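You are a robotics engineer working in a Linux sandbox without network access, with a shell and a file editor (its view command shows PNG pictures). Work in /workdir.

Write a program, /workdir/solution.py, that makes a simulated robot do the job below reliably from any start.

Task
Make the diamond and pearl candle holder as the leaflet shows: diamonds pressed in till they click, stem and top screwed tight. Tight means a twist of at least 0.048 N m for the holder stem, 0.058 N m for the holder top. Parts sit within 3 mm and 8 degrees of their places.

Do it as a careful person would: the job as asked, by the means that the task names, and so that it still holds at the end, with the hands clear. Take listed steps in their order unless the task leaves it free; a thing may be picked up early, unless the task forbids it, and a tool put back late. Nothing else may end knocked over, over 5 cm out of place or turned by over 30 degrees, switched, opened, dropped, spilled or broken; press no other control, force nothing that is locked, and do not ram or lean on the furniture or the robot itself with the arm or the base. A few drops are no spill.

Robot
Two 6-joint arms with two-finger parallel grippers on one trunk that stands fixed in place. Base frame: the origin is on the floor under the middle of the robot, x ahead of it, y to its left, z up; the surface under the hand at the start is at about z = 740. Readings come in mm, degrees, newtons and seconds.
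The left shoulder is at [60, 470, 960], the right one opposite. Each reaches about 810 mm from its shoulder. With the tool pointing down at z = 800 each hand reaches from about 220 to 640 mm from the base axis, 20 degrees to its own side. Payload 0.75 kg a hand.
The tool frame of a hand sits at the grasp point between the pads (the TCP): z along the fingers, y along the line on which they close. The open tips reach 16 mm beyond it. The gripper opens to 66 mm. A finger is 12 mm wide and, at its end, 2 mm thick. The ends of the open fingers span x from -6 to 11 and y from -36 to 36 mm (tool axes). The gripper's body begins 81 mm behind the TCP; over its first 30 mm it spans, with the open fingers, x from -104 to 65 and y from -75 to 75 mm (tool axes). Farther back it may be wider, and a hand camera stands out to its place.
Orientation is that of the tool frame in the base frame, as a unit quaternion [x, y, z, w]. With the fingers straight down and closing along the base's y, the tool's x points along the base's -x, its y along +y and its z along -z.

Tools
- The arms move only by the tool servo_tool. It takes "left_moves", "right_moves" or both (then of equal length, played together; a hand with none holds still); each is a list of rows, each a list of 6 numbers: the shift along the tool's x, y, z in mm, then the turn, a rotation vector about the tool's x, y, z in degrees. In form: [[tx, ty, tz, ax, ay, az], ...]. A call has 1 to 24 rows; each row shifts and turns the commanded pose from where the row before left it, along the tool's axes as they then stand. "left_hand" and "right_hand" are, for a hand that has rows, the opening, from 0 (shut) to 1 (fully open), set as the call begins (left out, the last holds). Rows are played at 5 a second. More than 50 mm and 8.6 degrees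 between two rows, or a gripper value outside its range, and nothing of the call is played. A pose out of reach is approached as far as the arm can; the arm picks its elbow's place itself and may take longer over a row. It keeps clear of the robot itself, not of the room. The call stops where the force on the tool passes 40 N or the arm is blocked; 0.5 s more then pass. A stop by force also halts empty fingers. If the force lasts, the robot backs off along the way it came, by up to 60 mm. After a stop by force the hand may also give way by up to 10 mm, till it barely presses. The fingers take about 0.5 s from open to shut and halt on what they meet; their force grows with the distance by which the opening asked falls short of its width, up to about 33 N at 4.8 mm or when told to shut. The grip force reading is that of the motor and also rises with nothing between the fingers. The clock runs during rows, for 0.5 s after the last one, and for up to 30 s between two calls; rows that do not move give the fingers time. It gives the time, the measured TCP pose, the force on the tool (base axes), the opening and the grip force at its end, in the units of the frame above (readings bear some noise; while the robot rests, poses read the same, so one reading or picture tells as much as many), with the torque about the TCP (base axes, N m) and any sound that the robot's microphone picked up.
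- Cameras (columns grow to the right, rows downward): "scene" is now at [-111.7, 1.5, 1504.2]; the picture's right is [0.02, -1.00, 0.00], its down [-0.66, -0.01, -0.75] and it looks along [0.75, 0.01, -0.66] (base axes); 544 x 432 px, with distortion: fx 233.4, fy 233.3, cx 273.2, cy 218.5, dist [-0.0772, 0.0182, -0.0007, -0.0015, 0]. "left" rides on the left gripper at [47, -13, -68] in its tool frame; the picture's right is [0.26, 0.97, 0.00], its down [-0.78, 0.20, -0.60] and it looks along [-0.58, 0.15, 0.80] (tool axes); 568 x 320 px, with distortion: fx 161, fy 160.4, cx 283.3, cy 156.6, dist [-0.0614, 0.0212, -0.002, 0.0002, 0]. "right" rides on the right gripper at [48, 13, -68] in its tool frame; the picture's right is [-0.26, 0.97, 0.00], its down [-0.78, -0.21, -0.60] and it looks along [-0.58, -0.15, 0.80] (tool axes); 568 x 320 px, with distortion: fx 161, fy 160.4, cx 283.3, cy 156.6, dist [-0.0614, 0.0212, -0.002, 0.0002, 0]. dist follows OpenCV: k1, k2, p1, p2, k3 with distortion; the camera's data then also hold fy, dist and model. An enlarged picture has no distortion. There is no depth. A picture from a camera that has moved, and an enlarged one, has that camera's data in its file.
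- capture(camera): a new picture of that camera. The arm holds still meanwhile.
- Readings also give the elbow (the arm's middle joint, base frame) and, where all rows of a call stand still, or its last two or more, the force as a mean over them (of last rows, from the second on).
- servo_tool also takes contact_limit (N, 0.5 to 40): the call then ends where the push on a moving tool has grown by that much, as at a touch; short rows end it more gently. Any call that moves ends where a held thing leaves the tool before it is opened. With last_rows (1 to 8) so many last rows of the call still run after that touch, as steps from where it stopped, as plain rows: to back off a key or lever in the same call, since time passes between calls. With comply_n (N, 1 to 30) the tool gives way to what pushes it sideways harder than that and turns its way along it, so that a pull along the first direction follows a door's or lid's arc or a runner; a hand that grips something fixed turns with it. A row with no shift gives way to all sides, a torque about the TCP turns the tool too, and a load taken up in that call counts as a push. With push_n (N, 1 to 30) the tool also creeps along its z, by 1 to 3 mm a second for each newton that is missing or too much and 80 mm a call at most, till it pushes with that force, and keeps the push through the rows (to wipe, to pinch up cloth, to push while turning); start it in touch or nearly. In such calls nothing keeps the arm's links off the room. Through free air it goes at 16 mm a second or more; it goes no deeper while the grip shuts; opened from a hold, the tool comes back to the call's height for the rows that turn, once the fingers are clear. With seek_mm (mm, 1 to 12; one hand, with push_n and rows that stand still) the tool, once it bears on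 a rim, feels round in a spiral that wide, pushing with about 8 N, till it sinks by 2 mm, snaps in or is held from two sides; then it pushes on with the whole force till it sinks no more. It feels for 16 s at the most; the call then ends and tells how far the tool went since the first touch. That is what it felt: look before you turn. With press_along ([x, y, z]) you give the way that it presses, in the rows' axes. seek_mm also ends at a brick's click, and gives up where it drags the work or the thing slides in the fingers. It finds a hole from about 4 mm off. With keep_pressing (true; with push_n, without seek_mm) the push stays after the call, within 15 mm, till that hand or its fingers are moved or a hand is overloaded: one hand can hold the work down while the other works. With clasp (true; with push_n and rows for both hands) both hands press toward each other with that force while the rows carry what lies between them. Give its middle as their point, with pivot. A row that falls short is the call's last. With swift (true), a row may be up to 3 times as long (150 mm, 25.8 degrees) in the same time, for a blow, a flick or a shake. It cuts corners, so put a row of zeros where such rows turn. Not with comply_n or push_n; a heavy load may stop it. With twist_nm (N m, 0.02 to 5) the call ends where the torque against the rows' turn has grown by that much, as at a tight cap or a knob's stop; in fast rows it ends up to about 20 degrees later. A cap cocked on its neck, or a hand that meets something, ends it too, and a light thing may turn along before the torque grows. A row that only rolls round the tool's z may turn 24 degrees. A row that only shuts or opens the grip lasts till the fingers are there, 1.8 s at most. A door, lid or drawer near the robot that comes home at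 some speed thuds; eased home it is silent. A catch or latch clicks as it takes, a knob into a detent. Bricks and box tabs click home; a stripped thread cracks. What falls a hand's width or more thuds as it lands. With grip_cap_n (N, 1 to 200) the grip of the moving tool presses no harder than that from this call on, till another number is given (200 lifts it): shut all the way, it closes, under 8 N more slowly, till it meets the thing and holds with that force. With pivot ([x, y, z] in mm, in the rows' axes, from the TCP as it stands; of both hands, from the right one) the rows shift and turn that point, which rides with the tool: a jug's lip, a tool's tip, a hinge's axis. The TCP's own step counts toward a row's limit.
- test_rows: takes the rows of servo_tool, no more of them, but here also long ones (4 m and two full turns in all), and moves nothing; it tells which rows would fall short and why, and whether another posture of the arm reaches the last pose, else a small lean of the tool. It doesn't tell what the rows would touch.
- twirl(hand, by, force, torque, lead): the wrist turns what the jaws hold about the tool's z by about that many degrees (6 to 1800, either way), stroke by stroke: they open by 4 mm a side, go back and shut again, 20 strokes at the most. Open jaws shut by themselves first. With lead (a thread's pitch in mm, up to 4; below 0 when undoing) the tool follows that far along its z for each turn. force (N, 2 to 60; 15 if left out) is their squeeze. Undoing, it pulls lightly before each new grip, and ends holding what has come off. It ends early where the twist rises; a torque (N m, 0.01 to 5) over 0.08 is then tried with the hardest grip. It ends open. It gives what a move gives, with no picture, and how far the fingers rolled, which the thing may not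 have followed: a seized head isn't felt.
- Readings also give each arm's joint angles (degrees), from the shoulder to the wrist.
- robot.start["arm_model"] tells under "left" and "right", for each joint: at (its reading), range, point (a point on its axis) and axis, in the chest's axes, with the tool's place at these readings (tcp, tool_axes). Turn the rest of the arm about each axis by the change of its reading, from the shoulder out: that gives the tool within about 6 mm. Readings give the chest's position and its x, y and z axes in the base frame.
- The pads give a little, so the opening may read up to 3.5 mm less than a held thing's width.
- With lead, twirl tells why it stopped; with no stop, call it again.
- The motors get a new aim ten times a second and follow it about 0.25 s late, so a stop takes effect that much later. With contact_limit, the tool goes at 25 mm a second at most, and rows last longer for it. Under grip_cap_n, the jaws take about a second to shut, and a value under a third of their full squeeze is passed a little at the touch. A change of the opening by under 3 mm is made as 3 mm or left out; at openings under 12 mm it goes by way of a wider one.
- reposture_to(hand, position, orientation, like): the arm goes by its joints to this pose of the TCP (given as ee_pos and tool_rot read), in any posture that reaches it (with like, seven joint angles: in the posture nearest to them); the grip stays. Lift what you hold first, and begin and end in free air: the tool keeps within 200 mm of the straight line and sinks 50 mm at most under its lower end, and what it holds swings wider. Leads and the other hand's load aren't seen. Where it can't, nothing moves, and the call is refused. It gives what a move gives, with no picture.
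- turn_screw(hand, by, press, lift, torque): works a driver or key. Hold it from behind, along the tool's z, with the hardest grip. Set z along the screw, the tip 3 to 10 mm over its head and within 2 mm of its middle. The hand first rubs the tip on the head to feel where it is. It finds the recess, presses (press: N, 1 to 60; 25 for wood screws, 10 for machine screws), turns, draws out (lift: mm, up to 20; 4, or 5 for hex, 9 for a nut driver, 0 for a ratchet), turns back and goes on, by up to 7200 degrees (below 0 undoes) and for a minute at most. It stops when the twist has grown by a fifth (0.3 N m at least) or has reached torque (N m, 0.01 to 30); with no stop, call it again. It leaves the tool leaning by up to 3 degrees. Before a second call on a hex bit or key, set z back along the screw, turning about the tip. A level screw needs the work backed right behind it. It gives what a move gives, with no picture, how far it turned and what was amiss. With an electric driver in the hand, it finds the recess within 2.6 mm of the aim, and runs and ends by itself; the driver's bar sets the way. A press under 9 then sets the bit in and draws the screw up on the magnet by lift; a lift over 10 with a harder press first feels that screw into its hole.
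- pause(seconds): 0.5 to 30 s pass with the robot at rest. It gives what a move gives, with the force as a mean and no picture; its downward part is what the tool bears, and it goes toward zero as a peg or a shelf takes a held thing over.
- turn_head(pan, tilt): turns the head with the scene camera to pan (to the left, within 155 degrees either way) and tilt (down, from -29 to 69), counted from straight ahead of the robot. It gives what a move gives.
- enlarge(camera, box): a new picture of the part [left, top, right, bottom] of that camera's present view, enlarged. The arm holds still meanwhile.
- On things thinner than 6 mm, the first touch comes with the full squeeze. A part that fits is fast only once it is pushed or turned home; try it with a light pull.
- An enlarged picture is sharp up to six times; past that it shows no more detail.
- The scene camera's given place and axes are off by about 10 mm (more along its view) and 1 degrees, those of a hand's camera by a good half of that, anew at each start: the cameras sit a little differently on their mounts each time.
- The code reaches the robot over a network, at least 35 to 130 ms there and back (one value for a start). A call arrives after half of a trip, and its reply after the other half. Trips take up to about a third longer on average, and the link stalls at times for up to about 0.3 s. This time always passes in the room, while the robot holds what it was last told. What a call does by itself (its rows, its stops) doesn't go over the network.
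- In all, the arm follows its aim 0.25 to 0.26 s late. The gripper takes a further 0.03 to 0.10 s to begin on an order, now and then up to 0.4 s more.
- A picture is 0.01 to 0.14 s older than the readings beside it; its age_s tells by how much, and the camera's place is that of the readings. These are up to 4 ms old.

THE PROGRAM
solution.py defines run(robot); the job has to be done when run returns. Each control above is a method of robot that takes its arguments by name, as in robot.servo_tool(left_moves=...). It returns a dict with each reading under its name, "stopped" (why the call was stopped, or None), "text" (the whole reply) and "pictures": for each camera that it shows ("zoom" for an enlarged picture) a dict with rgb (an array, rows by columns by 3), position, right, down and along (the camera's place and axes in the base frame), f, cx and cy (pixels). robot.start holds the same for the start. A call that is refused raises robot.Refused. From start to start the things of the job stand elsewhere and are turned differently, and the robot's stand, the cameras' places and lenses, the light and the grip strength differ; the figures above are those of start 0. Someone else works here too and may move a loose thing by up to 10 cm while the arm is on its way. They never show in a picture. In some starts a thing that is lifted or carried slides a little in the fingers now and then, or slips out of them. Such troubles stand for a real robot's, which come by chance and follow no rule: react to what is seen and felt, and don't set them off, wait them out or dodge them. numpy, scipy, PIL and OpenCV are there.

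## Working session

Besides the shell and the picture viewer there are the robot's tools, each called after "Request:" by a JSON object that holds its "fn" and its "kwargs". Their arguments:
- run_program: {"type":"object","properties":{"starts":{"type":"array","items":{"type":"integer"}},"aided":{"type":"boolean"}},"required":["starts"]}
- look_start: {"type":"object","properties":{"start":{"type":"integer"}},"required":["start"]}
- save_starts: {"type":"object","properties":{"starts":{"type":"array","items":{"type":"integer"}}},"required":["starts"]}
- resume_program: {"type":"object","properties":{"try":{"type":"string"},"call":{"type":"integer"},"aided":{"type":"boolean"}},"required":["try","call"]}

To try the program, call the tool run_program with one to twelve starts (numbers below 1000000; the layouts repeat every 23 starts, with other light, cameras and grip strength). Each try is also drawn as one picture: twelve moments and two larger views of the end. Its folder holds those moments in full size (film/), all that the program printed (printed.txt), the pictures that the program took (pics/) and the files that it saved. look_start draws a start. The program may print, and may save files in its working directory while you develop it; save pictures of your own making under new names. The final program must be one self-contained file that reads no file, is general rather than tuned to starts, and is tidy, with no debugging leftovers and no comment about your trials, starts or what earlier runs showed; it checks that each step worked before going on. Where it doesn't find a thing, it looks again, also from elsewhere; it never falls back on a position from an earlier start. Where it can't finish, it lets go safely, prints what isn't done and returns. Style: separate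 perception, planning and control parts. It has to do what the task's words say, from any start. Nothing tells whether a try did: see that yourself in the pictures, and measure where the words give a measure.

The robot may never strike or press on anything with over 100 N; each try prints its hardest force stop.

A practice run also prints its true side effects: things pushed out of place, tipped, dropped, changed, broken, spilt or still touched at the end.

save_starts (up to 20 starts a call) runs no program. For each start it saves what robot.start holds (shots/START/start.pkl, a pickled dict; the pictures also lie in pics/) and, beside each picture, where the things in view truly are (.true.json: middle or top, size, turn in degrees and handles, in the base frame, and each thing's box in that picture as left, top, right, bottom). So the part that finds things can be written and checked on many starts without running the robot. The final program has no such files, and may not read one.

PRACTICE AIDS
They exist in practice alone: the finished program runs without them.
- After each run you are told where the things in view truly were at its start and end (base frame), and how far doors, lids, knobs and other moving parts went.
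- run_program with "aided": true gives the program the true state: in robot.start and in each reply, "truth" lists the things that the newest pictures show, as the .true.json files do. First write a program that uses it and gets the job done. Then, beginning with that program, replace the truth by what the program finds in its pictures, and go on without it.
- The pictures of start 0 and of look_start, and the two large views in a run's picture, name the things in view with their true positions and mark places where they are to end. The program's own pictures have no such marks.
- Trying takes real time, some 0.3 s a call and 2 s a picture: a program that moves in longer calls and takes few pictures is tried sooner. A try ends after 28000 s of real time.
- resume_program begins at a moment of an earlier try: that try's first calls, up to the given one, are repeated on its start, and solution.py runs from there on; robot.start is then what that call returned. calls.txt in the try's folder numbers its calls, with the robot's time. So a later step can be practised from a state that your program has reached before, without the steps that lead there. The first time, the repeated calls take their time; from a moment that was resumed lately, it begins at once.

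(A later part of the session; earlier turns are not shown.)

```bash
cd /workdir; ls; wc -l src/*; cat dev/build.sh; cat src/00_head* src/10_geometry*
```

```text
__pycache__
dev
pics
runs
shots
solution.py
src
start0
    16 src/00_head.py
   224 src/10_geometry.py
    55 src/15_hand.py
   396 src/20_vision.py
   251 src/22_parts.py
   170 src/25_calibration.py
   177 src/30_survey.py
   142 src/35_closeups.py
   139 src/40_routes.py
   309 src/45_grasps.py
   199 src/50_arm.py
   202 src/60_rig.py
   276 src/70_handling.py
   142 src/90_job.py
  2698 total
#!/bin/bash
# dev build: dev/build.sh [RUN/stepNN.pkl]
cd /workdir; { cat src/*.py dev/devlib.py dev/devrun.py; echo "RESUME='$1'"; [ -n "$2" ] && cat $2; } > solution.py; python3 -m py_compile solution.py; python3 -m pyflakes solution.py 2>/dev/null | grep -v "redefinition\|imported but"
"""Assembles the diamond and pearl candle holder."""

import math
from dataclasses import dataclass, field, replace
from functools import cached_property, lru_cache
from itertools import islice

import cv2
import numpy as np
from scipy.spatial.transform import Rotation

TABLE = 740.0
CHEST = 960.0
SIDES = ("left", "right")


# ======================================================================================
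# Geometry
# ======================================================================================

X, Y, Z = np.eye(3)
DOWNWARD = np.diag([-1.0, 1.0, -1.0])  # the tool pointing down, its camera on the robot's side


def unit(v):
    v = np.asarray(v, float)
    return v / np.maximum(np.linalg.norm(v, axis=-1, keepdims=True), 1e-12)


def rotation(vector):
    """Rotation matrix of a rotation vector in degrees."""
    return cv2.Rodrigues(np.radians(np.asarray(vector, float)))[0]


def rotation_vector(matrix):
    """Rotation vector in degrees of a rotation matrix."""
    return Rotation.from_matrix(matrix).as_rotvec(degrees=True)


def angle_between(a, b):
    return math.degrees(math.acos(np.clip(unit(a) @ unit(b), -1, 1)))


def wrap(angle, period=360.0):
    return (angle + period / 2) % period - period / 2


def heading(azimuth, tilt=90.0):
    """Unit vector that leans from the vertical by `tilt` toward `azimuth`."""
    a, t = math.radians(azimuth), math.radians(tilt)
    return np.array([math.cos(a) * math.sin(t), math.sin(a) * math.sin(t), math.cos(t)])


def azimuth_of(v):
    return math.degrees(math.atan2(v[1], v[0]))


def pose(orientation=None, position=(0, 0, 0)):
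    T = np.eye(4)
    if orientation is not None:
        T[:3, :3] = orientation
    T[:3, 3] = position
    return T


def inverse(T):
    return pose(T[:3, :3].T, -T[:3, :3].T @ T[:3, 3])


def transform(T, points):
    return np.asarray(points, float) @ T[:3, :3].T + T[:3, 3]


def shifted(T, shift):
    return pose(T[:3, :3], T[:3, 3] + shift)


def turn_onto(a, b):
    """The shortest rotation that takes direction a to direction b."""
    axis = np.cross(a, b)
    if np.linalg.norm(axis) < 1e-9:
        axis = np.cross(a, X if abs(a[0]) < 0.9 else Y)
    return rotation(unit(axis) * angle_between(a, b))


def axis_pose(position, axis=Z):
    """Pose of a body of revolution."""
    return pose(turn_onto(Z, axis), position)


def flat_pose(x, y, yaw):
    """Pose of a thing whose origin lies on the table."""
    return pose(rotation([0, 0, yaw]), (x, y, TABLE))


def flattened(T):
    return flat_pose(*T[:2, 3], azimuth_of(T[:3, 0]))


def blend(A, B, share):
    turn = rotation_vector(A[:3, :3].T @ B[:3, :3])
    return pose(A[:3, :3] @ rotation(turn * share), A[:3, 3] + (B[:3, 3] - A[:3, 3]) * share)


def circle(radius, height=0.0, count=32, centre=(0.0, 0.0)):
    a = np.arange(count) * 2 * np.pi / count
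    return np.c_[centre[0] + radius * np.cos(a), centre[1] + radius * np.sin(a), np.full(count, height)]


def lathe(profile, count=32, centre=(0.0, 0.0)):
    """Corner points of a convex body of revolution given as (radius, height) pairs."""
    return np.vstack([circle(r, h, count, centre) for r, h in profile])


def box(xs, ys, zs):
    return np.array([[x, y, z] for x in xs for y in ys for z in zs], float)


@dataclass
class Solid:
    """A box, or with `round` a cylinder about its z axis, given by half its sizes and a padding."""

    T: np.ndarray
    half: tuple
    round: bool = False
    padding: float = 0.0
    bore: float = -math.inf

    def distance(self, points):
        local = np.abs((points - self.T[:3, 3]) @ self.T[:3, :3])
        if self.round:
            radius = np.hypot(local[:, 0], local[:, 1])
            excess = np.stack([np.maximum(radius - self.half[0], self.bore - radius), local[:, 2] - self.half[2]])
        else:
            excess = (local - self.half).T
        return np.sqrt((np.maximum(excess, 0) ** 2).sum(0)) + np.minimum(excess.max(0), 0) - self.padding

    def moved(self, T, padding=0.0):
        return replace(self, T=T @ self.T, padding=self.padding + padding)

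    def spheres(self):
        """Spheres (x, y, z, radius) along the surface of a cylinder."""
        radius, _, height = self.half
        levels = np.linspace(-height, height, 2 + int(height / 8))
        points = transform(self.T, lathe([(radius, z) for z in levels], 8 if radius < 12 else 20))
        return np.c_[points, np.full(len(points), self.padding)]


def rod(radius, low, high, rounding=0.0, bore=-math.inf, centre=(0.0, 0.0)):
    """An upright cylinder with rounded edges."""
    half = (radius - rounding, radius - rounding, (high - low) / 2 - rounding)
    return Solid(pose(position=(*centre, (low + high) / 2)), half, True, rounding, bore)


def read_pose(reply, side):
    return pose(Rotation.from_quat(reply[side + "_tool_rot"]).as_matrix(), reply[side + "_ee_pos"])


class Kinematics:
    """A six-joint arm with a spherical wrist; joint angles in degrees."""

    JOINTS = [0, 1, 3, 4, 5, 6]

    def __init__(self, model, chest):
        point = np.array(model["point"])[self.JOINTS] + chest
        axis = np.array(model["axis"])[self.JOINTS]
        at = np.array(model["at"])[self.JOINTS]
        self.limits = np.array(model["range"])[self.JOINTS]
        self.shoulder = point[1]
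        upper, fore = point[2] - point[1], point[4] - point[2]
        hand = np.array(model["tcp"]) + chest - point[4]
        self.upper, self.fore, self.hand = (float(np.linalg.norm(v)) for v in (upper, fore, hand))
        self.bend = at[2] - angle_between(upper, fore)
        self.signs = np.sign([axis[0] @ Z, 1, 1, axis[3] @ fore, 1, axis[5] @ hand])

    def chain(self, q):
        """Elbow, wrist and tool pose."""
        a = q * self.signs
        waist = rotation([0, 0, a[0]])
        elbow = self.shoulder + self.upper * heading(a[0], a[1] + self.bend)
        wrist = elbow + self.fore * heading(a[0], a[1] + a[2])
        R = waist @ rotation([0, a[1] + a[2], 0]) @ rotation([0, 0, a[3]])
        R = R @ rotation([0, a[4], 0]) @ rotation([0, 0, a[5]])
        return elbow, wrist, pose(R, wrist + self.hand * R[:, 2])

    def forward(self, q):
        return self.chain(q)[2]

    def stretch(self, T):
        """Distance from the shoulder to the wrist."""
        return float(np.linalg.norm(T[:3, 3] - self.hand * T[:3, 2] - self.shoulder))

    def solve(self, T, near=None):
        """Joint angles for a tool pose, or None. Of the two wrist postures the one closer to `near`."""
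        w = T[:3, 3] - self.hand * T[:3, 2] - self.shoulder
        d = float(np.linalg.norm(w))
        if not 150 < d < self.upper + self.fore - 0.5:
            return None
        at_shoulder = math.degrees(math.acos((d * d + self.upper**2 - self.fore**2) / (2 * d * self.upper)))
        at_wrist = math.degrees(math.acos((d * d + self.fore**2 - self.upper**2) / (2 * d * self.fore)))
        waist, slope = azimuth_of(w), math.degrees(math.acos(w[2] / d))
        lift, fore = slope - at_shoulder - self.bend, slope + at_wrist
        M = (rotation([0, 0, waist]) @ rotation([0, fore, 0])).T @ T[:3, :3]
        pitch = math.degrees(math.acos(np.clip(M[2, 2], -1, 1)))
        roll, spin = azimuth_of(M[:2, 2]), azimuth_of((-M[2, 0], M[2, 1]))
        options = [
            np.array([waist, lift, fore - lift, wrap(roll + flip), sign * pitch, wrap(spin + flip)]) * self.signs
            for sign, flip in ((1, 0), (-1, 180))
        ]
        return min(options, key=lambda q: abs(q[3] - (0 if near is None else near[3])))

    def margin(self, q):
        """Degrees left to the nearest joint limit."""
        return float(np.minimum(q - self.limits[:, 0], self.limits[:, 1] - q).min())

    def torques(self, q, force, point):
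        """Torques in N m with which the joints exert a force at a point that rides with the tool."""
        local = transform(inverse(self.forward(q)), point)
        moved = np.array([transform(self.forward(q + 0.01 * e), local) for e in np.eye(6)])
        return np.degrees((moved - point) @ force / 0.01) / 1000

    def loads(self, q):
        """Rough gravity torques on the joints, N m."""
        elbow, wrist, T = self.chain(q)
        out = heading(q[0] * self.signs[0])
        hand = 0.55 * wrist + 0.45 * T[:3, 3]
        masses = [(0.8, (self.shoulder + elbow) / 2), (0.9, (elbow + wrist) / 2), (0.9, hand)]
        moment = np.cross(hand - wrist, -Z) * 0.9
        fore = unit(wrist - elbow)
        pitch_axis = rotation(fore * q[3] * self.signs[3]) @ np.cross(Z, out)
        return 0.0098 * np.array([
            0,
            sum(m * (c - self.shoulder) @ out for m, c in masses),
            sum(m * (c - elbow) @ out for m, c in masses[1:]),
            moment @ fore * self.signs[3],
            moment @ pitch_axis,
            0,
        ])
```

```bash
cd /workdir; cat src/70_handling*; cat src/90_job*
```

```text
# ======================================================================================
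# Control: taking, putting down and mounting
# ======================================================================================


class Worker:
    """Handles the parts, and checks after each move that it did what it was meant to."""

    def __init__(self, rig):
        self.rig, self.link, self.scene = rig, rig.link, rig.scene
        self.probing = 0.0  # the direction in which to try next when a part bears on a rim

    def inspect(self, part):
        """Measures a roughly placed part from close by; tells whether it is there."""
        sure, support = SURE if part.kind is DIAMOND else 1.2 * SURE, 0.0
        for _ in range(2):
            views = self.rig.look_at(part.outline(20), self.scene.solids([part], 0))
            fit = measure_part(views, part, self.scene)
            trace_fit("inspect " + part.kind.name, fit, part, views)
            if fit.support > max(support, SURE / 2):
                support, part.T = fit.support, fit.T
                part.kind = recognise(views, part)
            if not SURE / 2 < support < sure + 0.12:
                break
        return support > sure

    def inspect_holder(self, arm, slope, avoid=()):
        """Measures the holder from close by, at that angle from the vertical; returns the direction of view."""
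        outline = np.vstack([part.outline() for part in self.scene.holder()])
        direction = self.rig.face(self.rig.use(arm), outline, slope, 80, avoid)
        self.measure_holder(arm, 12, 180 if self.scene.displaced else 15)
        return direction

    def measure_holder(self, arm, span=7.0, turn=0.0):
        """Looks where the holder stands now; it may have moved and turned by so much."""
        scene = self.scene
        view = arm.zoom(np.vstack([part.outline(span) for part in scene.holder()]))
        held = [arm.held.moved(view.hand)] if arm.held else []
        fit = measure_holder(view, scene.foot.T, scene.fittings(), held, span, turn)
        trace_fit("  holder", fit, scene.foot, [view])
        if fit.support < 0.8 * SURE:
            raise Trouble("the holder is no longer where it was")
        scene.foot.T, scene.displaced = fit.T, False

    def examine(self, arm, T):
        """Looks how the part lies between the fingers, on the way to the tool pose T."""
        self.rig.go(self.rig.use(arm), plan_showing(arm, T, self.scene))
        held = arm.held
        view = arm.zoom(transform(arm.pose, held.outline(8)))
        fit = measure_held(view, held)
        trace_fit("  held", fit, held, [view], view.hand)
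        if not arm.holds() or fit.support < 0.7 * SURE:
            raise Trouble(f"the {held.kind.name} is not seen between the fingers")
        arm.held = upright_in_hand(Part(held.kind, fit.T))

    def reach(self, arm, T, doing, back=Z, tolerance=3.5):
        """Comes straight onto a pose; goes back if something is in the way."""
        start = arm.pose
        reply = arm.aim(T, FINGERTIPS, 2.0, unit(back), 3)
        miss = arm.miss(T, FINGERTIPS)
        trace("  reach", doing, miss, reply["stopped"])
        if reply["stopped"] or np.linalg.norm(miss) > tolerance:
            arm.move(start)
            raise Trouble(f"{doing}: {reply['stopped'] or 'something is in the way'}")

    def shut(self, arm, squeeze, least, most):
        """Closes the fingers and tells whether they hold something of about the expected width."""
        arm.set_gap(0, 5 if squeeze > 40 else 8, grip_cap_n=squeeze)
        trace("  shut", arm.gap)
        return least - 3.5 < arm.gap < most + 3.5

    def grip(self, arm, grasp, T):
        """Comes onto the tool pose T and shuts the fingers there."""
        kind = grasp.held.kind
        self.scene.misses.append(T)
        self.reach(arm, T, f"reaching for the {kind.name}", grasp.back)
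        if not self.shut(arm, kind.squeeze, kind.width, max(kind.width, grasp.gap - 6) if kind.ball else kind.width):
            arm.set_gap(grasp.gap, 3)
            arm.move(shifted(arm.pose, grasp.back))
            raise Trouble(f"the fingers missed the {kind.name}")
        self.scene.misses.pop()

    def let_go(self, arm, kind, rise):
        arm.set_gap(release_gap(kind, arm.gap), 3)
        arm.held = None
        arm.rise(rise)

    def approach(self, arm, grasp):
        self.rig.go(self.rig.use(arm), posture(arm.kinematics, shifted(grasp.tool, grasp.back), BARELY), grasp.gap)

    def pick(self, arm, part, grasp):
        """Takes a part after a last look at it, and lifts it."""
        self.approach(arm, grasp)
        view = arm.zoom(part.outline(7))
        fit = confirm_part(view, part)
        trace_fit("  confirm", fit, part, [view])
        if fit.support < 0.7 * SURE:
            raise Trouble(f"the {part.kind.name} is no longer where it was")
        shift = fit.T[:3, 3] - part.position
        part.T = shifted(part.T, shift)
        self.grip(arm, grasp, shifted(grasp.tool, shift))
        arm.held = settled(upright_in_hand(part.moved(inverse(arm.pose))))
        self.scene.loose = [other for other in self.scene.loose if other is not part]
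        lift = grasp.back
        if math.dist(part.position[:2], self.scene.foot.position[:2]) < 15:
            lift = Z * (max(other.outline()[:, 2].max() for other in self.scene.holder()) - part.lowest() + HOVER)
        check(arm.move(shifted(arm.pose, lift), 6.0), f"lifting the {part.kind.name}")

    def tow(self):
        """Slides the foot, which is too heavy for the fingers to lift, to where both hands reach it."""
        foot, arms = self.scene.foot, self.rig.arms_for(self.scene.foot.position)
        self.inspect_holder(arms[0], 20)
        for arm in arms:
            places = plan_slide(arm, self.scene)
            cost, grasp = plan_tow(arm, places, self.scene)
            trace("tow", arm.side, cost, places[::6])
            if grasp is not None:
                break
        else:
            raise Trouble("there is no way to take hold of the foot")
        planned = foot.T
        self.approach(arm, grasp)
        self.measure_holder(arm)
        self.grip(arm, grasp, foot.T @ inverse(planned) @ grasp.tool)
        start = arm.pose
        reply = arm.follow(arm.solve(sliding_poses(arm, start, foot.position, places)))
        trace("  towed", reply["stopped"], arm.gap, reply[arm.side + "_force"])
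        foot.T = flattened(arm.pose @ inverse(start) @ foot.T)
        arm.ease()
        self.let_go(arm, grasp.held.kind, 35)
        check(reply, "sliding the foot")
        self.measure_holder(arm, 15, 27)

    def set_down(self, arm):
        """Leaves the held part on the table, as near to upright as the hand can put it, and returns it."""
        kind, spots, solids = arm.held.kind, free_spots(arm, self.scene), self.scene.solids()
        T = plan_rest(arm, arm.held, spots, solids)[1]
        T = plan_release(arm, spots, solids) if T is None else T
        if T is None:
            raise Trouble(f"there is no way to put the {kind.name} down")
        self.rig.go(self.rig.use(arm), posture(arm.kinematics, shifted(T, Z * 35), BARELY))
        self.reach(arm, T, f"putting the {kind.name} down", tolerance=6.0)
        part = arm.held.moved(arm.pose)
        self.let_go(arm, kind, 35)
        self.scene.loose.append(part)
        return part

    def insert(self, arm, seat, T):
        """Lowers the held part onto its seat and lets it go there."""
        kind, travel = seat.kind, seat.entry - seat.proud
        self.rig.go(self.rig.use(arm), posture(arm.kinematics, shifted(T, Z * (travel + HOVER)), BARELY))
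        self.measure_holder(arm)
        T = upright_over(T, arm.held, self.scene.place(seat) + Z * seat.proud)
        self.link.heard = ""
        if kind in THREADS:  # it sinks in so little that the rim's height has to be felt first
            rim = self.enter(arm, shifted(T, 6.5 * unit(T[:3, 1] * [1, 1, 0])), travel)
            T = shifted(T, -Z * np.clip(rim, -3, 2))
            arm.rise(9)
        for attempt in range(5):
            self.probing += 137.5
            goal = shifted(T, heading(self.probing) * 1.5 * (attempt > 0))
            if self.enter(arm, goal, travel) > min(0.55 * travel, 3.5):
                break
            arm.rise(9)
        else:
            arm.rise(HOVER)
            raise Trouble(f"the {kind.name} does not go into its place")
        if kind is DIAMOND:
            self.click(arm, arm.held.position)
        elif kind in THREADS:
            arm.press(5, arm.held.position, 3)
        else:
            arm.move(goal, 5.0)
        trace_truth("  down", arm, goal)
        arm.ease()
        self.scene.mounted[seat] = seat.proud if kind in THREADS else 0.0
        self.let_go(arm, kind, travel + HOVER)

    def enter(self, arm, T, travel):
        """Takes the held part the first millimetres of its way to T; tells how far it got past the rim."""
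        held = arm.held
        end = held.position - held.axis * held.kind.height(0)
        check(arm.aim(shifted(T, Z * (travel + 2.5)), end, 0.8), f"bringing the {held.kind.name} to its place")
        trace_truth("  over", arm, shifted(T, Z * (travel + 2.5)), end)
        reply = arm.move(shifted(T, Z * (travel - min(travel + 1, 6.5))), 4.6)
        trace_truth("  in", arm, shifted(T, Z * travel), end)
        if held.kind is DIAMOND and 1.0 < travel - arm.miss(T, end)[2] < 4.5:
            reply = arm.press(8, held.position, 3)
            trace_truth("  funnel", arm, shifted(T, Z * travel), end)
        return -math.inf if reply["stopped"] else travel - arm.miss(T, end)[2]

    def click(self, arm, point):
        """Leans on a diamond with a point of the tool, harder and harder, until it clicks."""
        start = arm.pose
        for more, rows in ((15, 5), (6, 3), (6, 3), (6, 3)):
            if "snap" in self.link.heard or arm.miss(start, point)[2] < -5:
                break
            reply = arm.press(more, point, rows, 3)
            trace("  press", more, reply[arm.side + "_force"], arm.miss(start, point), self.link.heard)
            if reply["stopped"]:
                break

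    def press_home(self, arm, seat):
        """Presses on a diamond that stands in its socket with the fingers' ends."""
        _, T = plan_press(arm, self.scene.place(seat) + Z * CROWN, self.scene.solids())
        if T is None:
            raise Trouble("a diamond is out of reach")
        self.rig.go(arm, posture(arm.kinematics, shifted(T, Z * 22), BARELY), STRADDLE)
        self.measure_holder(arm)
        T[:3, 3] = self.scene.place(seat) + Z * CROWN - T[:3, :3] @ FINGERTIPS
        self.reach(arm, T, "reaching for a diamond")
        self.click(arm, FINGERTIPS)
        arm.rise(25)
        if "snap" not in self.link.heard:
            raise Trouble("a diamond has not clicked")

    def height_on_holder(self, arm, seat, most):
        """Looks, if need be from several sides, for a part up to so far above its seat; its height or None."""
        directions = []
        for slope in (50, 35, 55):
            directions.append(self.inspect_holder(arm, slope, directions))
            parts = self.scene.holder()
            expected = parts.pop(1 + list(self.scene.mounted).index(seat))
            view = arm.zoom(expected.outline(8))
            fit = confirm_part(view, expected, parts, (0.6, 0.6, 3.0))
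            trace_fit("  sits", fit, expected, [view])
            height = fit.T[2, 3] - self.scene.place(seat)[2]
            if fit.support > 1.1 * SURE and fit.count > 60 and -2.5 < height < most:
                return height
        return None

    def screw(self, arm, seat):
        """Turns a part that stands on its thread, stroke by stroke, until it has run home, and tightens it."""
        kind, thread, proud, stops = seat.kind, THREADS[seat.kind], self.scene.mounted, 0
        clear = kind.height(180) - thread.grip[2] + TIP + 12

        def grip_pose(above=0.0):
            return wound_back(arm, self.scene.place(seat) + Z * (max(proud[seat], 0) + above), thread.grip)

        self.rig.go(arm, posture(arm.kinematics, grip_pose(clear), BARELY), thread.gap)
        try:
            for _ in range(9):
                slipping = kind is STEM and proud[seat] < -0.7
                home = stops > 1 or stops and proud[seat] < 0.5 or slipping
                self.measure_holder(arm)
                self.reach(arm, grip_pose(), f"reaching for the {kind.name}", tolerance=4.0)
                if not self.shut(arm, thread.squeeze, kind.width, kind.width):
                    raise Trouble(f"the fingers missed the {kind.name}")
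                if home:
                    tight = self.twist(arm, seat, 45, 2.5, thread.tight) or kind is STEM
                    if tight:
                        self.twist(arm, seat, thread.extra, 2.5, 3 * thread.tight)
                        return
                    stops = 0
                else:
                    stops = stops + 1 if self.twist(arm, seat, STROKE, 7.5, SEATED) else 0
                arm.set_gap(thread.gap, 3)
                check(arm.rise(14), f"leaving the {kind.name}")
                self.rig.swing(arm, posture(arm.kinematics, grip_pose(14), BARELY))
            raise Trouble(f"the {kind.name} does not get tight")
        finally:
            arm.set_gap(thread.gap, 3)
            arm.rise(clear)

    def twist(self, arm, seat, angle, step, torque):
        """One stroke with a gripped part; tells whether that torque has stopped it."""
        thread = THREADS[seat.kind]
        arm.press(thread.push, thread.grip, 2, 1)
        reply, stroke = arm.turn_about(thread.grip, angle, step, twist_nm=torque)
        self.scene.mounted[seat] -= PITCH * stroke / 360
        trace_turn(f"  stroke {stroke:.0f} {self.scene.mounted[seat]:.2f}", arm, reply)
        arm.ease()
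        self.scene.foot.T[:2, 3] = transform(arm.pose, thread.grip)[:2]
        return "torque" in (reply["stopped"] or "")


# ======================================================================================
# The job
# ======================================================================================

ATTEMPTS = 12
FAILURES = (Trouble, ArithmeticError, LookupError, ValueError, cv2.error)


class Job:
    """Works through the leaflet's steps, and starts a step afresh when something goes wrong in it."""

    def __init__(self, robot):
        self.robot, self.rig = robot, Rig(robot)
        self.worker, self.scene = Worker(self.rig), self.rig.scene
        self.pending = None  # the seat of a part that has been put in but is not yet checked and fast
        self.steps = [None] + [seat.kind for seat in SEATS]

    def run(self):
        while self.steps:
            trace_step(self)
            for attempt in range(ATTEMPTS):
                try:
                    self.rig.calibrate() if self.steps[0] is None else self.mount(self.steps[0])
                    break
                except (*FAILURES, self.robot.Refused) as trouble:
                    print("Trying again:", trouble)
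                    trace_trouble(trouble)
                    self.clear_hands(keep=attempt % 2 == 0)
            else:
                print("Not done:", ", ".join(kind.name for kind in self.steps if kind))
                break
            del self.steps[0]
        self.clear_hands()

    def clear_hands(self, keep=False):
        """Gets both hands out of the way, and empty unless they are to keep what they hold."""
        for arm in self.rig.arms:
            self.rig.link.known.clear()
            try:
                if not arm.holds():
                    arm.held = None
                elif not keep:
                    self.worker.set_down(arm)
                self.rig.park(arm)
            except (*FAILURES, self.robot.Refused) as trouble:
                print("While clearing the hands:", trouble)
                trace_trouble(trouble)

    def mount(self, kind):
        """One step of the leaflet."""
        self.rig.survey()
        if not workable(self.scene.foot.position, self.rig.arms[0].kinematics.shoulder):
            self.clear_hands()
            self.worker.tow()
        elif self.scene.displaced:
            self.worker.inspect_holder(min(self.rig.arms, key=Arm.holds), 20)
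        if self.pending is None:
            self.pending = self.put_in(kind)
        seat, arm = self.pending, self.rig.use(self.arm_for(self.pending))
        if kind is not DIAMOND or "snap" not in self.rig.link.heard:
            self.check_place(arm, seat)
        if kind is DIAMOND and "snap" not in self.rig.link.heard:
            self.worker.press_home(arm, seat)
        if kind in THREADS:
            self.worker.screw(arm, seat)
            self.scene.mounted[seat] = 0.0
            if self.worker.height_on_holder(arm, seat, 2.0) is None:
                self.scene.mounted[seat] = seat.proud
                raise Trouble(f"the {kind.name} is not fully screwed down")
        self.pending = None

    def check_place(self, arm, seat):
        """Makes sure that a part is on its seat."""
        mounted, loose_fit = self.scene.mounted, seat.kind in THREADS or seat.kind is DIAMOND
        height = self.worker.height_on_holder(arm, seat, 2.8 + seat.proud * loose_fit)
        if height is None:
            del mounted[seat]
            self.pending = None
            raise Trouble(f"the {seat.kind.name} is not in its place")
        if seat.kind in THREADS and abs(height - mounted[seat]) > 2.0:
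            mounted[seat] = float(np.clip(height, 0, seat.proud))

    def arm_for(self, seat):
        """Of the arms that reach a seat well, the one that is nearer to it now."""
        place = self.scene.place(seat)
        return min(self.rig.arms, key=lambda arm: np.linalg.norm(arm.pose[:3, 3] - place)
                   + 30 * max(np.linalg.norm((place - arm.kinematics.shoulder)[:2]) - 570, 0))

    def take(self, part, planners=(plan_grasp, plan_any_grasp)):
        """Picks up a part with the arm that does so best, and returns that arm; None if neither can."""
        for plan in planners[:None if part.kind.ball else 1]:
            for arm in self.rig.arms_for(part.position):
                cost, grasp = plan(arm, part, self.scene)
                trace("grasp", plan.__name__, arm.side, round(cost, 1), grasp and np.r_[angle_between(grasp.tool[:3, 2], -Z), angle_between(grasp.held.axis, -Z), grasp.held.position, grasp.gap].round())
                if grasp is not None:
                    self.worker.pick(arm, part, grasp)
                    return arm
        return None

    def fetch(self, kind):
        """Picks up a loose part of some kind, wherever one can be had, and returns the arm that holds it."""
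        scene, rig = self.scene, self.rig
        surveyed = sorted((part for part in scene.loose if part.kind is kind), key=lambda part: part.position[0])
        for source in (surveyed, rig.search.candidates(kind, 2), rig.search_holder(kind), rig.sweep(kind)):
            awkward = []
            for part in source:
                if not self.worker.inspect(part):
                    scene.loose = [other for other in scene.loose if other is not part]
                    scene.dismissed.append(part)
                elif part.kind is kind:
                    if arm := self.take(part, (plan_grasp,)):
                        return arm
                    awkward.append(part)
            for part in awkward:
                if arm := self.take(part):
                    return arm
        scene.dismissed, scene.misses = [], []
        raise Trouble(f"no {kind.name} is to be had")

    def way_in(self, arm):
        """The seat and tool pose for the part in a hand; None if it has to be taken differently first."""
        seats = self.scene.free_seats(arm.held.kind)[:None if arm.held.kind is DIAMOND else 1]
        return plan_mount(arm, arm.held, seats, self.scene)[1] if mountable(arm.held) else None

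    def put_in(self, kind):
        """Brings a part to its seat, turning it upright on the table first if need be, and returns the seat."""
        arm = next(filter(Arm.holds, self.rig.arms), None) or self.fetch(kind)
        for _ in range(5):
            way = self.way_in(arm)
            self.worker.examine(arm, arm.pose if way is None else way[1])
            if way := self.way_in(arm):
                self.worker.insert(arm, *way)
                return way[0]
            part = self.worker.set_down(arm)
            arm = self.worker.inspect(part) and self.take(part)
            if not arm:
                break
        raise Trouble(f"the {kind.name} could not be turned upright")


def run(robot):
    Job(robot).run()
```

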